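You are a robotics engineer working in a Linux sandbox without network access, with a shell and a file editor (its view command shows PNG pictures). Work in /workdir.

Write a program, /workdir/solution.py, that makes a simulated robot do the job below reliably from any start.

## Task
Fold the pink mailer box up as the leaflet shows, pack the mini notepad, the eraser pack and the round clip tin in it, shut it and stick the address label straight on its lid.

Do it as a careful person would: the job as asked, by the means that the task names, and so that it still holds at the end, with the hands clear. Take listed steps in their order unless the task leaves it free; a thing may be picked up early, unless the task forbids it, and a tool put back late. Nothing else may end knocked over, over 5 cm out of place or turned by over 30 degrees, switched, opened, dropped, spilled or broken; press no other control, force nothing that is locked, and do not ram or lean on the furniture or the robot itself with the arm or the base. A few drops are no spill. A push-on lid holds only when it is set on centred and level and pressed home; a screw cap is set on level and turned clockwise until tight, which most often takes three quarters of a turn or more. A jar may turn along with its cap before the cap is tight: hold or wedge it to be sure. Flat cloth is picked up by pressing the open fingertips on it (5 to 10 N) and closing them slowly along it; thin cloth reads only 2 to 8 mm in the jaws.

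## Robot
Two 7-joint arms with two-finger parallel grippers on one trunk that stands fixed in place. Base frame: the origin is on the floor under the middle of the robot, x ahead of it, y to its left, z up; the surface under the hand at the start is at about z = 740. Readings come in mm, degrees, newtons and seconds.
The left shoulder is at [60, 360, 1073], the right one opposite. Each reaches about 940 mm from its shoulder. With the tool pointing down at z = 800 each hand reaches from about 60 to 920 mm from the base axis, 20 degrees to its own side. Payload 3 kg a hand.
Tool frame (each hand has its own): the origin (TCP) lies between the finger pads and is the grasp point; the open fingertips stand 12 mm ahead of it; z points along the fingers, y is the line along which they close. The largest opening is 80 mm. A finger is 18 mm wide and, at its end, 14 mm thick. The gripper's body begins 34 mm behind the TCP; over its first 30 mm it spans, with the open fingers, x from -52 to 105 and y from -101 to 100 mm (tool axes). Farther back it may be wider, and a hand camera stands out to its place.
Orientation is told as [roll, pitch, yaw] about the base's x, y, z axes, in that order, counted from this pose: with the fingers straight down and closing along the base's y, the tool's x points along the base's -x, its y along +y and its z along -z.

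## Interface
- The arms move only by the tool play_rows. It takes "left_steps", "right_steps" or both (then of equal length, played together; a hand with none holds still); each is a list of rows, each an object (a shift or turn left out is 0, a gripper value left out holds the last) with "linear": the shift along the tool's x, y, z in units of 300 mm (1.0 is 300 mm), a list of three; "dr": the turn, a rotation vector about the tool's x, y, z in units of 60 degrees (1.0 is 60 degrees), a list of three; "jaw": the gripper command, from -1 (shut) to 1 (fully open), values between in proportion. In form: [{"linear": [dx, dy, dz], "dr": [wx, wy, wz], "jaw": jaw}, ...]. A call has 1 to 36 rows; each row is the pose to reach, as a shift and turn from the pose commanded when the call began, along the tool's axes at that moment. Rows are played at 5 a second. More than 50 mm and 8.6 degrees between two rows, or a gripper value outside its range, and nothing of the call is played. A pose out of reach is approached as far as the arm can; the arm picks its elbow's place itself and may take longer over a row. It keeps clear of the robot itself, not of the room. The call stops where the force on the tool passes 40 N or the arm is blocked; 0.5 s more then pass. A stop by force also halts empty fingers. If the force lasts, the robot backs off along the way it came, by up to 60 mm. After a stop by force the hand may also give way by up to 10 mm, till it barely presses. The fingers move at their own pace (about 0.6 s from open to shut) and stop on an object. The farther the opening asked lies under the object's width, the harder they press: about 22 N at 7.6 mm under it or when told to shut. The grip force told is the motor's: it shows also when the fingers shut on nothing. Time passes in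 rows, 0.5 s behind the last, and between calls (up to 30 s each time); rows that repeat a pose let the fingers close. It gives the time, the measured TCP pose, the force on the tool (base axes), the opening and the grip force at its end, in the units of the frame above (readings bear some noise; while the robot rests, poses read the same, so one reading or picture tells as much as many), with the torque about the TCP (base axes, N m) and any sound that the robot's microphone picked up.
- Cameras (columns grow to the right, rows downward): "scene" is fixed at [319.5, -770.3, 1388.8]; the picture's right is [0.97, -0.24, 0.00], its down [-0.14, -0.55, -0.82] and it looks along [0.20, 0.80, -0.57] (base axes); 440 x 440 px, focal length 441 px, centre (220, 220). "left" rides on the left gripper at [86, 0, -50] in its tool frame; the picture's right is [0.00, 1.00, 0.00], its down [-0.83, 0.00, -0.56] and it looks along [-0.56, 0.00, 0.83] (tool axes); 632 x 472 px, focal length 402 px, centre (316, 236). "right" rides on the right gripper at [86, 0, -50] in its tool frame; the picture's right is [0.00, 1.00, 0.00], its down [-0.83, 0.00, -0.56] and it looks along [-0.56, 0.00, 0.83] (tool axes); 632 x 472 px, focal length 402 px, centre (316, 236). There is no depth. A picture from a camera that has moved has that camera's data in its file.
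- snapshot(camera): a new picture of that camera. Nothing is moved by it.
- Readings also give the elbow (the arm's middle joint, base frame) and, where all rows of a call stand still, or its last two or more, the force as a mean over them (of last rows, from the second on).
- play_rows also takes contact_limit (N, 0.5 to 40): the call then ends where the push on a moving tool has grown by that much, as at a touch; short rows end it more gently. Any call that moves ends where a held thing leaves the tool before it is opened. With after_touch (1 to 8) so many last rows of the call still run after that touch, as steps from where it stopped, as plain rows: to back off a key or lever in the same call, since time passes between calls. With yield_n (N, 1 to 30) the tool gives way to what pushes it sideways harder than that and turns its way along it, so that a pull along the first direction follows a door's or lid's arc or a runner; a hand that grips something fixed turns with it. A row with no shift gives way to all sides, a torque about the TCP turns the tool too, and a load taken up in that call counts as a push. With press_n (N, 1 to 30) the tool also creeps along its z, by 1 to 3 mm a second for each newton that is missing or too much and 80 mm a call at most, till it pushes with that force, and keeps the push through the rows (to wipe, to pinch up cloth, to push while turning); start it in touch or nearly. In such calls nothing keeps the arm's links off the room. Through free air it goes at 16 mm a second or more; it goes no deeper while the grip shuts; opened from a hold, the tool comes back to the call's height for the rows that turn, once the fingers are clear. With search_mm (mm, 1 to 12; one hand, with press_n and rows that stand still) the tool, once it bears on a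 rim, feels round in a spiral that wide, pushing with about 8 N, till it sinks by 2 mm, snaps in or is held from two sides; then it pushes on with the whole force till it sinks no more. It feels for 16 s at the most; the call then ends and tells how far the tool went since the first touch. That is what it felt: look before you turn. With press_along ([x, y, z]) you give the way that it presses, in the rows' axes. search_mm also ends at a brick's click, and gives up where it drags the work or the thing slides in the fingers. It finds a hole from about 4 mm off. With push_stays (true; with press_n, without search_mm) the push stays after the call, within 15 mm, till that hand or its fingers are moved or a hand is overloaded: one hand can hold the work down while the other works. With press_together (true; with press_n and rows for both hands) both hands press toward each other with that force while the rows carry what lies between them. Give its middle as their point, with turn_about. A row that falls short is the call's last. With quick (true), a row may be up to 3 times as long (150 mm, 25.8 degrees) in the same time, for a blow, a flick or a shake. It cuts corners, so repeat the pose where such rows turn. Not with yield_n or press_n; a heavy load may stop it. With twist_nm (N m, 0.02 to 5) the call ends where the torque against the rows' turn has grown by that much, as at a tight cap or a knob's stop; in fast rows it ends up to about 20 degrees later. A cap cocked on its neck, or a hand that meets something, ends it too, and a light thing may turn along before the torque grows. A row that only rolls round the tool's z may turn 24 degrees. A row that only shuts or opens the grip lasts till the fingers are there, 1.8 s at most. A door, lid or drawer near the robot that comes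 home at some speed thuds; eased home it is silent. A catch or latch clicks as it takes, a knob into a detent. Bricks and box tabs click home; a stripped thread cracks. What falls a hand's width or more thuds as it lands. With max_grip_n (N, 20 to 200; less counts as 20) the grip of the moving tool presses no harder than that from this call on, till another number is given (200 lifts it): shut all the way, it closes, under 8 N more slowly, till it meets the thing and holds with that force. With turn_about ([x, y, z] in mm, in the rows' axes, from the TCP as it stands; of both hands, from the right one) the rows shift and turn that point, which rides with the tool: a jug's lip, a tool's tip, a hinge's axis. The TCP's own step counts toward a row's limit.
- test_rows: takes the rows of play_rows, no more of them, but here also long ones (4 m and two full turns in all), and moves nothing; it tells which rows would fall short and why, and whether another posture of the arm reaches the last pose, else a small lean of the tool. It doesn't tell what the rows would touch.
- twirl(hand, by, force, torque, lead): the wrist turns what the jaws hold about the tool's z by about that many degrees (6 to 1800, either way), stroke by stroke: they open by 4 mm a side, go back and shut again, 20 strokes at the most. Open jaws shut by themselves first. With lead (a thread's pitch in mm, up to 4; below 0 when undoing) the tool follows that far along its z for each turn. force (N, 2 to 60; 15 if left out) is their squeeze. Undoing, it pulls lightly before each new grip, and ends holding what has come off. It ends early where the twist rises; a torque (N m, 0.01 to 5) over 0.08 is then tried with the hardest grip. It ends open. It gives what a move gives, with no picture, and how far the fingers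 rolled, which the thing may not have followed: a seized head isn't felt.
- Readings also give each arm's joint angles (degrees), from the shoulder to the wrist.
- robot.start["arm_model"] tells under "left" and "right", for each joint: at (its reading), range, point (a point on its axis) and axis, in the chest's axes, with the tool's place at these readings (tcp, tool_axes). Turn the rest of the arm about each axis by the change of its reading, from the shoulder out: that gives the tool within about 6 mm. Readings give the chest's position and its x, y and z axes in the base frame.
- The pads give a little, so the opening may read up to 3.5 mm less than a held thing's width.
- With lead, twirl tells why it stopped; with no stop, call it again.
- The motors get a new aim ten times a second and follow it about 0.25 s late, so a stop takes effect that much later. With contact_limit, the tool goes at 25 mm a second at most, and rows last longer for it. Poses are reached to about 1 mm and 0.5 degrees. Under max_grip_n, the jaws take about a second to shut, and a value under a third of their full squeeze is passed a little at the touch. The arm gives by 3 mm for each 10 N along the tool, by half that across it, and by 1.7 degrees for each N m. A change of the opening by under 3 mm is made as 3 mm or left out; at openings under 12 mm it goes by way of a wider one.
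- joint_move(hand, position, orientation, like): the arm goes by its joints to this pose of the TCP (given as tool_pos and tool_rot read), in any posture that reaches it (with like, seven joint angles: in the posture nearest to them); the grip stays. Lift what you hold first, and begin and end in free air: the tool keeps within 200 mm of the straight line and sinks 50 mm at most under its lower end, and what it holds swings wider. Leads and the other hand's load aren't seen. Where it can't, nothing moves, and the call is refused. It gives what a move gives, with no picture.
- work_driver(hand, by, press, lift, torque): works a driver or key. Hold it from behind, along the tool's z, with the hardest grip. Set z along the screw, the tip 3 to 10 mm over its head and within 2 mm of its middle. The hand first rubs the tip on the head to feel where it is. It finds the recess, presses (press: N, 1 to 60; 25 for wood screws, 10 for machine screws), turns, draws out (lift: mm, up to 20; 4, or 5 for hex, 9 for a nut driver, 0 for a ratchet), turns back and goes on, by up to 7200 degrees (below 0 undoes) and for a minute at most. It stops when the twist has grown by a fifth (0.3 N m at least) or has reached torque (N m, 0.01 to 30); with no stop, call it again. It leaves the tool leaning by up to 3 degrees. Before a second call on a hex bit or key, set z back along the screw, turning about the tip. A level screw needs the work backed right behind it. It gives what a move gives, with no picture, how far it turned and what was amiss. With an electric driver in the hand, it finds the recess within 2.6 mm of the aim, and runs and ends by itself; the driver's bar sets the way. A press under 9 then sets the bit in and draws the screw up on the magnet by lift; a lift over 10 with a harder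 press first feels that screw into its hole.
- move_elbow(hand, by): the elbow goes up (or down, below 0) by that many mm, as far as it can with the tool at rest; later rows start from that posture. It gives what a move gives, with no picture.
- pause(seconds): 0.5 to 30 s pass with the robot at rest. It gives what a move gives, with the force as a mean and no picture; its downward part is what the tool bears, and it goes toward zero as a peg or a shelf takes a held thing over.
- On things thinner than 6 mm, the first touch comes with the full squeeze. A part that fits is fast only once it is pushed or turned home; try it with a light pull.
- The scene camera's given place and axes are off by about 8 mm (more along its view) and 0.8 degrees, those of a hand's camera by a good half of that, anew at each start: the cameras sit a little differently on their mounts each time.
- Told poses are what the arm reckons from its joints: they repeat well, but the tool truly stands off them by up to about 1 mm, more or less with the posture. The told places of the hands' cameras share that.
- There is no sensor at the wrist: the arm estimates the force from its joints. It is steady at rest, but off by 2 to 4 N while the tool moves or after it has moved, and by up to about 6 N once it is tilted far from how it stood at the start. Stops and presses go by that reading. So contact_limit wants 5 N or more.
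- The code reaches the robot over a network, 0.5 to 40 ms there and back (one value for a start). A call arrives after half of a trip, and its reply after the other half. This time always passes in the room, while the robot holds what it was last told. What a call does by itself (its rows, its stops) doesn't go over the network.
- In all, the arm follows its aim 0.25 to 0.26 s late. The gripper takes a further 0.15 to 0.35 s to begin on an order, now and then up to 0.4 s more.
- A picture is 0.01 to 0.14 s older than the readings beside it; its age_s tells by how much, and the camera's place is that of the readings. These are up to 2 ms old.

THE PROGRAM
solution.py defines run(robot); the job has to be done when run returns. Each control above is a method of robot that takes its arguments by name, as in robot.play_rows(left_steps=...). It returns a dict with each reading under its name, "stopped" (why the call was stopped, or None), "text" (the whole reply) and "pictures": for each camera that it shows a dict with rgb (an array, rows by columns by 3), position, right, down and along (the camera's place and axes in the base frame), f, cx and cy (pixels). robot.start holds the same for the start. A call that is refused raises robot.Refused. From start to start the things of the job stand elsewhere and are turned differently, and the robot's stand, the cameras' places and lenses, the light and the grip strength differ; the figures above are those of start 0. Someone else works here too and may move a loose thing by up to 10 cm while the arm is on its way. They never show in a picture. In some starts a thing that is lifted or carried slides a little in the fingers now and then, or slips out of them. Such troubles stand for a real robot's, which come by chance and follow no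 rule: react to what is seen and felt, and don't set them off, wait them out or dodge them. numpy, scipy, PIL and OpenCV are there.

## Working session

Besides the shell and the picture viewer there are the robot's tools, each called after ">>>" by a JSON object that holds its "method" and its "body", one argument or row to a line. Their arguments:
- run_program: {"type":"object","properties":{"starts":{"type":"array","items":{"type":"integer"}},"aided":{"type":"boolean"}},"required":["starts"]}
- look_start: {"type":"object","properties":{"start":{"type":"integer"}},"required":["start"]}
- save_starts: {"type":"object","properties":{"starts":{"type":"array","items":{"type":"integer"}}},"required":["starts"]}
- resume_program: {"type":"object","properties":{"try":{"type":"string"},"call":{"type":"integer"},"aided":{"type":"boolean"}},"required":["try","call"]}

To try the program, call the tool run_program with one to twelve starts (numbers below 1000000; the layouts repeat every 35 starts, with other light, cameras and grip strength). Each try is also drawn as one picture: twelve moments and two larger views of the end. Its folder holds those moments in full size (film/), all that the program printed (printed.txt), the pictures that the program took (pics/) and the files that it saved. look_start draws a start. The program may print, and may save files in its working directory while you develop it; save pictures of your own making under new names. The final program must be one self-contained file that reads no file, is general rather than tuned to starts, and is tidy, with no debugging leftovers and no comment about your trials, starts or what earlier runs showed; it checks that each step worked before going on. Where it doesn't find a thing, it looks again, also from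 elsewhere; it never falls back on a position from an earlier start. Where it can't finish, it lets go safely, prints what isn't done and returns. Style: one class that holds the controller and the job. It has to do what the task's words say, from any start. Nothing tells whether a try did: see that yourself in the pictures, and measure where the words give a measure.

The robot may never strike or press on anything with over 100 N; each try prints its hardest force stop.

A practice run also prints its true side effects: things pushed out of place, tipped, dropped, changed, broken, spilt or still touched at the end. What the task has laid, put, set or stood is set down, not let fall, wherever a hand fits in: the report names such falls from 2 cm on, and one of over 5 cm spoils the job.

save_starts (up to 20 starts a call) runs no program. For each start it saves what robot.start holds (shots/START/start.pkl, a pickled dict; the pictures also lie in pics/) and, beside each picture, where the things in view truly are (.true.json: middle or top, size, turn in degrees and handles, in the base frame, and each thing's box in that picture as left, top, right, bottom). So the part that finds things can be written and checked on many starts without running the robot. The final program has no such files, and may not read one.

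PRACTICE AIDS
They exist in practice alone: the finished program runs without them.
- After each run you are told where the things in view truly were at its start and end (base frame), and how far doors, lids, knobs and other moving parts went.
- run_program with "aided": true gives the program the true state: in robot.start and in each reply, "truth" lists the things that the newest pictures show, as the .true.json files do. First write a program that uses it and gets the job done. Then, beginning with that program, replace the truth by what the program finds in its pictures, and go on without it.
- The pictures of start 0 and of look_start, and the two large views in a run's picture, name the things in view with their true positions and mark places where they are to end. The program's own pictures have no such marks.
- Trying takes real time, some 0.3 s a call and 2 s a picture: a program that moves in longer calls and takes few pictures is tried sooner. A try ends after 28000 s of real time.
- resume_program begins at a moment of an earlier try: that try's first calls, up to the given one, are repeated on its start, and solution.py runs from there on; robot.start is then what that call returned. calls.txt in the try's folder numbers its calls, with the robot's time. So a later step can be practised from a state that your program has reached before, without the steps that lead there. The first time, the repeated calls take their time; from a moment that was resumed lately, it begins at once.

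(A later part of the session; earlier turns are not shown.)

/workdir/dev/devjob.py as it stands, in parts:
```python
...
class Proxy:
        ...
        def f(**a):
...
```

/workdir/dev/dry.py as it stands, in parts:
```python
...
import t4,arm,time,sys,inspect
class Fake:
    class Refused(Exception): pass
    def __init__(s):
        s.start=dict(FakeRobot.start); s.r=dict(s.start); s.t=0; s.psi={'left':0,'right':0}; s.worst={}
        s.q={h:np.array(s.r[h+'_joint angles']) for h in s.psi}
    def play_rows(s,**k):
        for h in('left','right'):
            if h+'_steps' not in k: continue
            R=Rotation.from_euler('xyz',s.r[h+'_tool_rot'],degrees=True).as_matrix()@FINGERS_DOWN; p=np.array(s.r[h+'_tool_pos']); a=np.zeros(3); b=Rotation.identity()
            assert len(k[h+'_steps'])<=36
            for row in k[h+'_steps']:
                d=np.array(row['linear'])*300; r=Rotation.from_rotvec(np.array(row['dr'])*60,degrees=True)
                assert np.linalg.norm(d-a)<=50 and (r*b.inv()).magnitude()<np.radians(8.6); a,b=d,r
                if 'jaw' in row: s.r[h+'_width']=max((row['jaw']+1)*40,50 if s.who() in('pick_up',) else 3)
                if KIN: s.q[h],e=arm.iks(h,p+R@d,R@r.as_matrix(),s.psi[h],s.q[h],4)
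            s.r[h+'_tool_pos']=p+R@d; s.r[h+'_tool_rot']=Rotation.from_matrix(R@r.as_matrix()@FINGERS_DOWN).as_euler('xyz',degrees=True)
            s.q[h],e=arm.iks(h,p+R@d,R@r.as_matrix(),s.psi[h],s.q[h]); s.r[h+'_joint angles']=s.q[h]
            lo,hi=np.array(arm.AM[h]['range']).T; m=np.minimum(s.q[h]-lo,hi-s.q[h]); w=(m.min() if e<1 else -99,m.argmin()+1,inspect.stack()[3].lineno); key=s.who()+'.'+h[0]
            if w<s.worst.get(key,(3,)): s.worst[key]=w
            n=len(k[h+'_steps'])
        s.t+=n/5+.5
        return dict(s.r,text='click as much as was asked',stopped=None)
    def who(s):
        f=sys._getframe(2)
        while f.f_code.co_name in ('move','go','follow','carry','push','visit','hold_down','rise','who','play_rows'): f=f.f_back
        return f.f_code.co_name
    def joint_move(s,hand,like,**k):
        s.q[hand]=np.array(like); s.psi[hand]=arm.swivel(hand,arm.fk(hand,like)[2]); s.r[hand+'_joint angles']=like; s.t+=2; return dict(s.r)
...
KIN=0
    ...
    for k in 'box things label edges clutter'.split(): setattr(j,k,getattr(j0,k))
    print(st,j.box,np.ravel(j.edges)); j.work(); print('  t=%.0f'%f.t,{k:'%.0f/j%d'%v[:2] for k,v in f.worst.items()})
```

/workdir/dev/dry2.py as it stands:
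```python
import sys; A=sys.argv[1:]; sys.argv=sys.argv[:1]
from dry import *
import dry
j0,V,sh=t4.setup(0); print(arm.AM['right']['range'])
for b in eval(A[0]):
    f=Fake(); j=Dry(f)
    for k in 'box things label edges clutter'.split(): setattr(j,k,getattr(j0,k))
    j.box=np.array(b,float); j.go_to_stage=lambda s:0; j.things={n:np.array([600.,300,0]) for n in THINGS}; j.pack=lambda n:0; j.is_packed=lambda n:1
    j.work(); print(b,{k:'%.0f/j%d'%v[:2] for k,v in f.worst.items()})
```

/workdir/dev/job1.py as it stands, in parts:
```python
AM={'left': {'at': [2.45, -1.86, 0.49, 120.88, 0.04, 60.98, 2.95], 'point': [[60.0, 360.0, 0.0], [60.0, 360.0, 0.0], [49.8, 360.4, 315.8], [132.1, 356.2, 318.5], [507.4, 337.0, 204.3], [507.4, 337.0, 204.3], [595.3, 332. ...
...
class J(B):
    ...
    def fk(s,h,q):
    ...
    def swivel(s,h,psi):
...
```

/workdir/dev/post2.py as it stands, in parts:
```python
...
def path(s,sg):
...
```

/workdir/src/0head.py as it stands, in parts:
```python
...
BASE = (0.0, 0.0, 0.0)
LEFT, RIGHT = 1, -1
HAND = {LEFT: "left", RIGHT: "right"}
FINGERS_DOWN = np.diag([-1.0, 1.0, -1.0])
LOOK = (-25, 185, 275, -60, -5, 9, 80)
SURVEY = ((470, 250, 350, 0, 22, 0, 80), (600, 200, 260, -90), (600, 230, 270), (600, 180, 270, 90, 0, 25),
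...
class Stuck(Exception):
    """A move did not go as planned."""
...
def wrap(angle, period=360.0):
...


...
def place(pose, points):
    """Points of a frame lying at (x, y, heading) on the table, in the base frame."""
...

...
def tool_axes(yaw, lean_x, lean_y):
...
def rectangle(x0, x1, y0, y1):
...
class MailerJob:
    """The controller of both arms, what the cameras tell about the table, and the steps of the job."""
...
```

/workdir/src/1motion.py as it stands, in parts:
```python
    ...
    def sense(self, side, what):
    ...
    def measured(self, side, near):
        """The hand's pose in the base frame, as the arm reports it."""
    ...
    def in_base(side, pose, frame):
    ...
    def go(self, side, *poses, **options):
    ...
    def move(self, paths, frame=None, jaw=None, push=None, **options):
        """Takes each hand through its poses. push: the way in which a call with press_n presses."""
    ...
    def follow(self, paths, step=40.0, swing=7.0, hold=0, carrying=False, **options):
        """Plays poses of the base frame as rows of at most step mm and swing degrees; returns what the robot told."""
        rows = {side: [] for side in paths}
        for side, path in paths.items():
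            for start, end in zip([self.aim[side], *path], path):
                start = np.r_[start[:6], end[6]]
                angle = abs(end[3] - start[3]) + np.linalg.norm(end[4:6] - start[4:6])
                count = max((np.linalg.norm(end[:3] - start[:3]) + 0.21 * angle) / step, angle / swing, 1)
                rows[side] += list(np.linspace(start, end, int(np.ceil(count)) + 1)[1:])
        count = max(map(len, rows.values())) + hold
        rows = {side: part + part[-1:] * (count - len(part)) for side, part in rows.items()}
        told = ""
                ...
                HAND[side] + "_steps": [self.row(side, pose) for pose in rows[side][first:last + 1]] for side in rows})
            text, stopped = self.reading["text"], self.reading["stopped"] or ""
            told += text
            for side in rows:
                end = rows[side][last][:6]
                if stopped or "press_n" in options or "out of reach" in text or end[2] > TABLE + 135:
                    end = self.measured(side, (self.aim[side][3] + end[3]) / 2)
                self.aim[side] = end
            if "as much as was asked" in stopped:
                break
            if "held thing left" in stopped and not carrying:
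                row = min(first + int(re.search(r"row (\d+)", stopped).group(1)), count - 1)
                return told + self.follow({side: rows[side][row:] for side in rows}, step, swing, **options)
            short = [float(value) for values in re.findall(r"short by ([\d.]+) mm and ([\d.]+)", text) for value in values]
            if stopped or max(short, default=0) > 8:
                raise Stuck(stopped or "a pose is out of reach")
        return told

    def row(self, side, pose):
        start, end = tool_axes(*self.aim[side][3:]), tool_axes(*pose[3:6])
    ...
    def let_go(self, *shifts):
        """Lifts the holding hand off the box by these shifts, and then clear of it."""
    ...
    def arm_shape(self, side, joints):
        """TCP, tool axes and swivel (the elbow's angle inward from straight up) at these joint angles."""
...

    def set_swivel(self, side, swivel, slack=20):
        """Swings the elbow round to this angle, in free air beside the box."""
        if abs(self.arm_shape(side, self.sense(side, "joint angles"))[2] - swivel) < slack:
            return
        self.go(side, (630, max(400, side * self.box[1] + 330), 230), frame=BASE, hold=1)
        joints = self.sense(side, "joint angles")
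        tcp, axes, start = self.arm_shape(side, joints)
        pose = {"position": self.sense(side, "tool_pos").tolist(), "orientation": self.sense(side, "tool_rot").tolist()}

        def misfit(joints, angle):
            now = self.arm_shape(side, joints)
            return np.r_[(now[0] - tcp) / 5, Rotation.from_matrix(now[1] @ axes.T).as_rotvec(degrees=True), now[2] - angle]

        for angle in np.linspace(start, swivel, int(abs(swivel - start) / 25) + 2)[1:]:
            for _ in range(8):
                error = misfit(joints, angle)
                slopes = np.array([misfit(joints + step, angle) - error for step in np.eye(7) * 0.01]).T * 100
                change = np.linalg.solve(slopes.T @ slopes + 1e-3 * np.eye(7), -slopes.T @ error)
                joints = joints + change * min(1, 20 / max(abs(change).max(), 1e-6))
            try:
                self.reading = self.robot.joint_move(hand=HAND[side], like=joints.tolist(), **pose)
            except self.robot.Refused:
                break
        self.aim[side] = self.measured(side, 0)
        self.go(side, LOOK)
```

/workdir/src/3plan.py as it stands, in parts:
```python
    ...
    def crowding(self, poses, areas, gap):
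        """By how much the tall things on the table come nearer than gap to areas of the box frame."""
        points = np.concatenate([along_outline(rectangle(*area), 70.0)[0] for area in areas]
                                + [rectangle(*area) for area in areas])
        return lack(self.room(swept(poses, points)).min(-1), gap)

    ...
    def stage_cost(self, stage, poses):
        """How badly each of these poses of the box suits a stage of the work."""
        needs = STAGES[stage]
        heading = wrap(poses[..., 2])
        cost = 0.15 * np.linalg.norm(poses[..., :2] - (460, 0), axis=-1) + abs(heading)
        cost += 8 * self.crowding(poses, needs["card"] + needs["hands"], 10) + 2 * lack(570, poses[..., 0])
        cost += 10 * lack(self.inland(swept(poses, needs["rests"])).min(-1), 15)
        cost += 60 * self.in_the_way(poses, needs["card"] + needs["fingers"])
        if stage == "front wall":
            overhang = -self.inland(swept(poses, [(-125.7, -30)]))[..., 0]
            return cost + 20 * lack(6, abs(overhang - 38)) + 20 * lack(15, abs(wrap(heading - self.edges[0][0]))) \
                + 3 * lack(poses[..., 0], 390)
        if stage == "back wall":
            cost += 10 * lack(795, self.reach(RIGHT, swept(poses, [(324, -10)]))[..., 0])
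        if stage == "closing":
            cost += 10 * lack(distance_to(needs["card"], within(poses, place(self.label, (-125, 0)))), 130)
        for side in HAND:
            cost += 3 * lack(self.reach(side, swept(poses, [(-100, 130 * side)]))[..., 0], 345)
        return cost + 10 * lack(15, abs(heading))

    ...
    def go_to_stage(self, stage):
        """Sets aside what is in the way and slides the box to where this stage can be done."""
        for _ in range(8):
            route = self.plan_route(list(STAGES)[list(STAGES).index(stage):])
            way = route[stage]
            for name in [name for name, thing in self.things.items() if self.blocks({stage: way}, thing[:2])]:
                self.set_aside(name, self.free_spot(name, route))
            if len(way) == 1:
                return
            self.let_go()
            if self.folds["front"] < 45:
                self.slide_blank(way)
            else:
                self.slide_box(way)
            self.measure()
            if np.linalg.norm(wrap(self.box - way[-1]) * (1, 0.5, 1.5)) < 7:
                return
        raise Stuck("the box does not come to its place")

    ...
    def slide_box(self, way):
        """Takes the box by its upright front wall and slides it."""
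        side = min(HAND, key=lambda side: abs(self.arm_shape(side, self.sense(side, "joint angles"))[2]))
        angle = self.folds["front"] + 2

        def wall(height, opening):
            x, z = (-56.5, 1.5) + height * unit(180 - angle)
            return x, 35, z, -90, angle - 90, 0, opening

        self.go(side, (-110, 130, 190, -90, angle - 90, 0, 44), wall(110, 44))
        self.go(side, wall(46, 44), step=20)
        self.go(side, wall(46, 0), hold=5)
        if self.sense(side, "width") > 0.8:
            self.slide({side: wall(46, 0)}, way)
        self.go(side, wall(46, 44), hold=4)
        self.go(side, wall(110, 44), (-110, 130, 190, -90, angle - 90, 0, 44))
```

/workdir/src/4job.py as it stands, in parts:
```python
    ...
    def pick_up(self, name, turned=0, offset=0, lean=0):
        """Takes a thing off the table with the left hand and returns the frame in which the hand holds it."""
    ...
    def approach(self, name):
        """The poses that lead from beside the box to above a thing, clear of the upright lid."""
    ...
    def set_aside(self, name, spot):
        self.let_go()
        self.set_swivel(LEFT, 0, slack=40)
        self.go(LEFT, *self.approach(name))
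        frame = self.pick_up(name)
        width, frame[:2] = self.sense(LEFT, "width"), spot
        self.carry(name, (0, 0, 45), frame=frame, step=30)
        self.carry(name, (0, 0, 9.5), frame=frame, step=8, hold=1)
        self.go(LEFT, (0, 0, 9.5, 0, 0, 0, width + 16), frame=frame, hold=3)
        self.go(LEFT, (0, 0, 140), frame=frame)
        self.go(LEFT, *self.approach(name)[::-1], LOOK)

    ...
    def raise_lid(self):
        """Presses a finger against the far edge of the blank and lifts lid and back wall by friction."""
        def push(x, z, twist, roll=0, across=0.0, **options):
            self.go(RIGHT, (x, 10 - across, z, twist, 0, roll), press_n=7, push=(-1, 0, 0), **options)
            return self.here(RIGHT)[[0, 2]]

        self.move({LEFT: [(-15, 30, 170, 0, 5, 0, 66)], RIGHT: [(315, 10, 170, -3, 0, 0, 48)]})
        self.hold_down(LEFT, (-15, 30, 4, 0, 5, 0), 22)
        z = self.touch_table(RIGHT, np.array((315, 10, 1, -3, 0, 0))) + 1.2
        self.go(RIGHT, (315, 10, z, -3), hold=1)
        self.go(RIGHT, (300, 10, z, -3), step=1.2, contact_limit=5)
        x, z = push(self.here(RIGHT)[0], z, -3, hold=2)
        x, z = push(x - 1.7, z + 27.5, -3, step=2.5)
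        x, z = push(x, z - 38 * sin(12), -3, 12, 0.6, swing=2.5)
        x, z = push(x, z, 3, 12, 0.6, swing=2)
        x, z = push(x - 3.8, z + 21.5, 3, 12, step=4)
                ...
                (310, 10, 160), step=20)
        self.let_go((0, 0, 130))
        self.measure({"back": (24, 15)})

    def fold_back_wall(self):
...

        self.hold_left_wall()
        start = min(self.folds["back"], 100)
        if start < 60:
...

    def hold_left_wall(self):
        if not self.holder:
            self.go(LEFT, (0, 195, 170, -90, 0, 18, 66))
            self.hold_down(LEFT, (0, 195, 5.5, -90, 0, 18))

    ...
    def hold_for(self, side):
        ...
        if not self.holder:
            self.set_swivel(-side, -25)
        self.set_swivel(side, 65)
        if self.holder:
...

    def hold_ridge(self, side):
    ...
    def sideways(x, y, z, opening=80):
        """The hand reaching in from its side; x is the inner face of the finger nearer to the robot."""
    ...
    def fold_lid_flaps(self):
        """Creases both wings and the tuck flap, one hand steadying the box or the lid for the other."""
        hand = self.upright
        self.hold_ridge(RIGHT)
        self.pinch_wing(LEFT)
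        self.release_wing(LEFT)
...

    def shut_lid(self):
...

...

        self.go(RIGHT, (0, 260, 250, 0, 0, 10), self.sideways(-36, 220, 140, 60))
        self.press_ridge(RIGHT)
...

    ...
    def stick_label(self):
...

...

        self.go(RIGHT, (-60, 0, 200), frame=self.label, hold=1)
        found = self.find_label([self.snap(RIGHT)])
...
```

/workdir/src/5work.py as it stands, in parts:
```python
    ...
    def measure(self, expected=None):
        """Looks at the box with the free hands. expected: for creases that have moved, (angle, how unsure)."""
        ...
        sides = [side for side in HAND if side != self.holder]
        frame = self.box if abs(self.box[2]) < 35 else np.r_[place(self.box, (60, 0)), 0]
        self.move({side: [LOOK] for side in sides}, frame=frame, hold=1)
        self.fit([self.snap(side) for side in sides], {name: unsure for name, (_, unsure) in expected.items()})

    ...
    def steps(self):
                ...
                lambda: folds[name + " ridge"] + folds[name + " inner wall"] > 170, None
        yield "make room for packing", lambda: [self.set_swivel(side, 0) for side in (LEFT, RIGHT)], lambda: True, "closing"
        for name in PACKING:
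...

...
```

```bash
cd /workdir && python - <<'E'
p='src/1motion.py'; s=open(p).read()
a=s.index('    def set_swivel')
s=s[:a]+'''    def swivel(self, side):
        return self.arm_shape(side, self.sense(side, "joint angles"))[2]

    def set_swivel(self, side, swivel=ELBOW_OUT):
        """Swings the elbow round to this angle. It is taken over the top only far out, where the joints allow that."""
        start = self.swivel(side)
        if abs(start - swivel) < 12:
            return
        if start * np.sign(swivel) < 20:
            self.go(side, (640, max(400, side * self.box[1] + 330), 230), frame=BASE, hold=1)
        else:
            self.go(side, LOOK, frame=self.outlook(), hold=1)
        joints = self.sense(side, "joint angles")
        tcp, axes, start = self.arm_shape(side, joints)
        pose = {"position": self.sense(side, "tool_pos").tolist(), "orientation": self.sense(side, "tool_rot").tolist()}

        def misfit(joints, angle):
            now = self.arm_shape(side, joints)
            return np.r_[(now[0] - tcp) / 5, Rotation.from_matrix(now[1] @ axes.T).as_rotvec(degrees=True), now[2] - angle]

        for angle in np.linspace(start, swivel, int(abs(swivel - start) / 25) + 2)[1:]:
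            for _ in range(10):
                error = misfit(joints, angle)
                slopes = np.array([misfit(joints + step, angle) - error for step in np.eye(7) * 0.01]).T * 100
                change = np.linalg.solve(slopes.T @ slopes + 1e-3 * np.eye(7), -slopes.T @ error)
                joints = joints + change * min(1, 20 / max(abs(change).max(), 1e-6))
            if joints[1] < 0 and abs(joints[0]) > 100:
                joints[:3] = wrap(joints[:3] * (1, -1, 1) + (180, 0, 180))
            try:
                self.reading = self.robot.joint_move(hand=HAND[side], like=joints.tolist(), **pose)
            except self.robot.Refused:
                break
        self.aim[side] = self.measured(side, 0)
        self.go(side, LOOK, frame=self.outlook())

    def outlook(self):
        """The frame in which the hands take up their places for looking at the box."""
        x, y = self.box[:2] if abs(self.box[2]) < 35 else place(self.box, (60, 0))
        return max(x, 450), np.clip(y, -60, 60), np.clip(self.box[2], -15, 15) * (abs(self.box[2]) < 35)

'''
s=s.replace('''        rows = {side: [] for side in paths}
''','''        if self.holder in paths:
            self.holder = None
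        rows = {side: [] for side in paths}
''')
s=s.replace('''            if "as much as was asked" in stopped:
                break
''','''            if "as much as was asked" in stopped:
                break
''')
s=s.replace('''            if stopped or max(short, default=0) > 8:
                raise Stuck(stopped or "a pose is out of reach")
''','''            if stopped or max(short, default=0) > 8:
                raise Stuck(stopped or "a pose is out of reach")
            if short and last + 1 < count:
                return told + self.follow({side: rows[side][last + 1:] for side in rows}, step, swing, **options)
''')
open(p,'w').write(s)
p='src/0head.py'; s=open(p).read()
s=s.replace("LOOK = (","ELBOW_OUT, ELBOW_IN = -40, 65\nLOOK = (")
open(p,'w').write(s)
p='src/5work.py'; s=open(p).read()
s=s.replace('''        frame = self.box if abs(self.box[2]) < 35 else np.r_[place(self.box, (60, 0)), 0]
        self.move({side: [LOOK] for side in sides}, frame=frame, hold=1)
''','''        self.move({side: [LOOK] for side in sides}, frame=self.outlook(), hold=1)
''')
s=s.replace('''lambda: [self.set_swivel(side, 0) for side in (LEFT, RIGHT)]''','''self.elbows_out''')
open(p,'w').write(s)
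p='src/1motion.py'; s=open(p).read()
s=s.replace('''    def outlook(self):''','''    def elbows_out(self):
        for side in sorted(HAND, key=self.swivel, reverse=True):
            if side != self.holder:
                self.set_swivel(side)

    def outlook(self):''')
open(p,'w').write(s)
p='src/3plan.py'; s=open(p).read()
s=s.replace('rectangle(*area), 70.0)','rectangle(*area), 40.0)').replace('cost += 8 * self.crowding(poses, needs["card"] + needs["hands"], 10)','cost += 30 * self.crowding(poses, needs["card"] + needs["hands"], 12)')
s=s.replace('''            self.let_go()
            if self.folds''','''            self.let_go()
            self.elbows_out()
            if self.folds''')
s=s.replace('''        side = min(HAND, key=lambda side: abs(self.arm_shape(side, self.sense(side, "joint angles"))[2]))
''','''        side = LEFT if way[:, 1].mean() < 0 else RIGHT
''')
open(p,'w').write(s)
p='src/4job.py'; s=open(p).read()
s=s.replace("self.set_swivel(LEFT, 0, slack=40)","self.elbows_out()")
s=s.replace('''        self.go(LEFT, *self.approach(name))
        self.pick_up(name, turned''','''        self.elbows_out()
        self.go(LEFT, *self.approach(name))
        self.pick_up(name, turned''')
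s=s.replace('''        angle = self.folds["front"]
        if angle < 12:''','''        self.elbows_out()
        angle = self.folds["front"]
        if angle < 12:''')
s=s.replace('''        self.move({LEFT: [(-15, 30, 170''','''        self.let_go()
        self.elbows_out()
        self.move({LEFT: [(-15, 30, 170''')
s=s.replace('''        self.let_go((0, 0, 130))
        self.measure({"back": (24, 15)})''','''        self.measure({"back": (24, 15)})''')
s=s.replace('''        self.hold_left_wall()
        start =''','''        self.let_go((0, 0, 130))
        self.hold_left_wall()
        start =''')
s=s.replace('''    def hold_left_wall(self):
''','''    def hold_left_wall(self):
        self.elbows_out()
''')
s=s.replace("self.set_swivel(-side, -25)","self.set_swivel(-side)").replace("self.set_swivel(side, 65)","self.set_swivel(side, ELBOW_IN)")
s=s.replace('''        hand = self.upright
        self.hold_ridge(RIGHT)''','''        hand = self.upright
        self.elbows_out()
        self.hold_ridge(RIGHT)''')
s=s.replace('''        self.go(RIGHT, (0, 260, 250, 0, 0, 10), self.sideways(-36''','''        self.elbows_out()
        self.go(RIGHT, (0, 260, 250, 0, 0, 10), self.sideways(-36''')
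s=s.replace('''        self.go(RIGHT, (-60, 0, 200), frame''','''        self.elbows_out()
        self.go(RIGHT, (-60, 0, 200), frame''')
open(p,'w').write(s)

p='dev/dry.py'; s=open(p).read()
a=s.index("                if KIN:"); b=s.index("            n=len(k[h")
s=s[:a]+'''                if KIN: s.q[h],e,_=arm.ik(h,p+R@d,R@r.as_matrix(),s.q[h],it=3); s.note(h,e)
            s.r[h+'_tool_pos']=p+R@d; s.r[h+'_tool_rot']=Rotation.from_matrix(R@r.as_matrix()@FINGERS_DOWN).as_euler('xyz',degrees=True)
            s.q[h]=arm.ik(h,p+R@d,R@r.as_matrix(),s.q[h])[0]; s.r[h+'_joint angles']=s.q[h]
'''+s[b:]
s=s.replace('''        s.t+=n/5+.5''','''        if KIN:
            d=gap(s.q); key=s.who()+'.gap'
            if d<s.worst.get(key,(GAP,))[0]: s.worst[key]=(d,0)
        s.t+=n/5+.5''')
s=s.replace('''    def who(s):''','''    def note(s,h,e):
        m=np.minimum(s.q[h]-LO,HI-s.q[h]); w=(m.min()-e,m.argmin()+1); key=s.who()+'.'+h[0]
        if w<s.worst.get(key,(6,)): s.worst[key]=w
    def who(s):''').replace("'who','play_rows'","'who','note','play_rows','touch_table'")
s=s.replace("class Fake:",'''LO,HI=np.array(arm.AM['right']['range']).T; GAP=175
def gap(q):
    C=[]
    for h in q:
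        p,R,P,A=arm.fk(h,q[h]); C.append(np.concatenate([np.linspace(a,b,7) for a,b in zip([P[1],P[3],P[5],P[6]-110*R[:,2]],[P[3],P[5],P[6]-110*R[:,2],P[6]+30*R[:,2]])]))
    return np.linalg.norm(C[0][:,None]-C[1],axis=2).min()
class Fake:''')
s=s.replace("s.t+=2;","s.t+=2; s.swings=getattr(s,'swings',0)+1;").replace("KIN=0","KIN=1")
s=s.replace("{k:'%.0f/j%d'%v[:2] for k,v in f.worst.items()}","rep(f)").replace("KIN=1\n","KIN=1\nrep=lambda f:' '.join('%s:%.0f/%d'%(k.replace('fold_','').replace('_wall',''),*v[:2]) for k,v in f.worst.items())\n")
open(p,'w').write(s)
p='dev/dry2.py'; s=open(p).read()
s=s.replace("; print(arm.AM['right']['range'])","\nif len(A)>1: import vis; exec(A[1],vis.__dict__); MailerJob.set_swivel.__defaults__=(vis.ELBOW_OUT,)").replace("{k:'%.0f/j%d'%v[:2] for k,v in f.worst.items()}","'t%.0f n%d'%(f.t,f.swings),rep(f)").replace("j.pack=lambda n:0; j.is_packed=lambda n:1","j.is_packed=lambda n:1")
open(p,'w').write(s)
E
python - <<'E'
import sys; sys.path.insert(0,'/workdir/dev'); sys.argv=sys.argv[:1]
from dry import *
j=MailerJob(FakeRobot); q={}
for side,pose,psi in((1,(-18,52,185,-9,3.6,1.2),-1),(-1,(283,26,179,-8,0,1),45)):
    b=j.in_base(side,pose,(484,-13,-10)); R=tool_axes(*b[3:6]); q[HAND[side]]=arm.iks(HAND[side],b[:3]-12*R[:,2],R,psi,[0,20,0,110,0,70,0.])[0]
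print('guard gap',gap(q))
E
B="[(440,0,0),(440,-70,-10),(450,70,10),(470,-110,0),(480,0,-15),(480,-40,15)]"; (python dev/dry2.py "$B" > /tmp/a.txt &  python dev/dry2.py "$B" "ELBOW_OUT=-25" > /tmp/b.txt; wait); cut -c1-420 /tmp/a.txt /tmp/b.txt
```

```text
guard gap 166.7033720438161
(440, 0, 0) t909 n97 front.r:-184/6 measure.r:-1332/1 set_swivel.r:-1432/1 raise_lid.r:-557/3 raise_lid.gap:100/0 back.r:-1307/4 crease_front.r:-1304/1 set_swivel.gap:133/0 hold_for.gap:133/0 ear.r:-1488/2 straightens.r:-1513/1 side.r:-1290/1 let_go.l:6/4 latch.r:-1256/1 hold_ridge.r:-1419/1 let_go.r:-1300/1 pack.l:-1/4 pinch_wing.r:-1495/1 release_wing.r:-359/1 lid_flaps.r:-403/1 shut_lid.r:-1271/1 press_ridge.r:-13
(440, -70, -10) t873 n89 front.r:-145/6 measure.r:-1224/1 set_swivel.r:-1428/1 raise_lid.r:-556/3 raise_lid.gap:110/0 back.r:-1586/1 crease_front.r:-1322/1 ear.r:-1422/1 straightens.r:-1313/1 side.r:-1323/1 latch.r:-1319/1 hold_ridge.r:-1311/1 let_go.r:-1286/1 set_swivel.gap:158/0 pack.gap:158/0 locate.gap:158/0 pick_up.gap:158/0 pinch_wing.r:-1341/1 release_wing.r:-1326/1 lid_flaps.r:-1287/1 shut_lid.r:-1155/2 press
(450, 70, 10) t845 n63 front.r:-271/3 measure.r:-623/2 set_swivel.r:-486/7 raise_lid.r:-561/6 raise_lid.gap:106/0 back.r:-551/3 crease_front.r:-618/2 let_go.gap:82/0 ear.r:-763/2 ear.gap:43/0 let_go.l:-15/4 ear.l:-4/4 measure.l:-21/4 straightens.l:3/4 side.l:6/4 pack.l:-6/4
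(470, -110, 0) t804 n52 front.r:-185/3 measure.r:-1020/4 set_swivel.r:-1436/1 raise_lid.r:-526/3 raise_lid.gap:84/0 back.r:-845/2 crease_front.r:-75/5 ear.r:-71/5 ear.gap:141/0 pack.gap:121/0
(480, 0, -15) t754 n35 front.r:-137/3 raise_lid.gap:164/0 measure.r:-11/4 ear.gap:150/0 let_go.r:-6/4 pack.gap:170/0 shut_lid.r:3/4
(480, -40, 15) t799 n55 front.r:-239/3 measure.r:-1334/1 set_swivel.r:-1434/1 raise_lid.r:-541/6 raise_lid.gap:38/0 back.r:-1434/2 crease_front.r:-1362/1 hold_for.gap:163/0 ear.r:-1399/1 set_swivel.gap:34/0 straightens.r:-561/2 straightens.gap:63/0 side.r:-1339/2 ear.gap:171/0 measure.l:-13/4 pack.gap:170/0 pinch_wing.l:5/2 release_wing.l:5/2 press_ridge.l:2/2 let_go.l:6/2
(440, 0, 0) t766 n37 front.r:-183/3 raise_lid.gap:130/0 measure.r:1/3 crease_front.r:-1/3 ear.gap:142/0 pick_up.l:0/3 pack.l:-7/3 pack.gap:170/0 hold_ridge.r:4/3 lid_flaps.l:2/3 measure.l:5/3 stick_label.r:-2/3
(440, -70, -10) t736 n30 front.r:-223/3 raise_lid.gap:139/0 back.r:5/4 crease_front.r:-45/3 measure.r:-210/1 ear.r:-20/4 ear.gap:126/0 set_swivel.r:-332/5 straightens.r:-162/1 straightens.gap:143/0 side.r:-39/1 side.gap:162/0 latch.r:-58/6 hold_ridge.r:-58/5 let_go.r:-37/6 pack.gap:133/0 pinch_wing.r:-69/6 release_wing.r:1/5 lid_flaps.r:-72/5 shut_lid.r:-75/6 press_ridge.r:-15/5 stick_label.r:-244/1
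(450, 70, 10) t847 n66 front.r:-266/6 measure.r:-609/2 set_swivel.r:-434/7 raise_lid.r:-564/6 raise_lid.gap:131/0 raise_lid.l:-15/3 let_go.l:2/3 back.r:-554/3 crease_front.r:-613/2 crease_front.gap:146/0 let_go.gap:162/0 hold_for.l:1/3 ear.r:-764/2 ear.gap:12/0 ear.l:-4/4 measure.l:-21/4 straightens.l:3/4 side.l:6/4 pack.l:-11/3 pick_up.l:-18/3 lid_flaps.l:0/3 shut_lid.l:-2/3
(470, -110, 0) t823 n57 front.r:-185/3 measure.r:-343/2 set_swivel.r:-477/2 raise_lid.r:-526/6 raise_lid.gap:61/0 back.r:-631/2 back.gap:88/0 crease_front.r:-390/2 ear.r:-410/2 ear.gap:101/0 straightens.r:-444/2 straightens.gap:111/0 side.r:-277/2 side.gap:101/0 latch.r:-277/2 hold_ridge.r:-488/2 let_go.r:-255/2 let_go.gap:132/0 latch.gap:107/0 pack.l:3/4 pack.gap:121/0 pinch_wing.r:-0/1 lid_flaps.r:3/1 stick_label.r
(480, 0, -15) t763 n35 front.r:-142/3 raise_lid.gap:164/0 measure.r:-11/4 crease_front.r:-20/3 ear.gap:150/0 pack.gap:170/0 let_go.r:5/4 shut_lid.r:3/4 press_ridge.r:5/2
(480, -40, 15) t823 n62 front.r:-239/3 measure.r:-1334/1 set_swivel.r:-1434/1 raise_lid.r:-537/6 raise_lid.gap:68/0 back.r:-1584/2 crease_front.r:-1362/1 hold_for.gap:164/0 ear.r:-1399/1 set_swivel.gap:33/0 straightens.r:-561/2 straightens.gap:62/0 side.r:-1338/2 ear.gap:123/0 measure.l:-13/4 pack.l:-12/3 pick_up.l:2/3 pack.gap:170/0 pinch_wing.l:4/2 release_wing.l:4/2 press_ridge.l:0/2 pinch_wing.r:3/1 let_go.l:4/2 
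```

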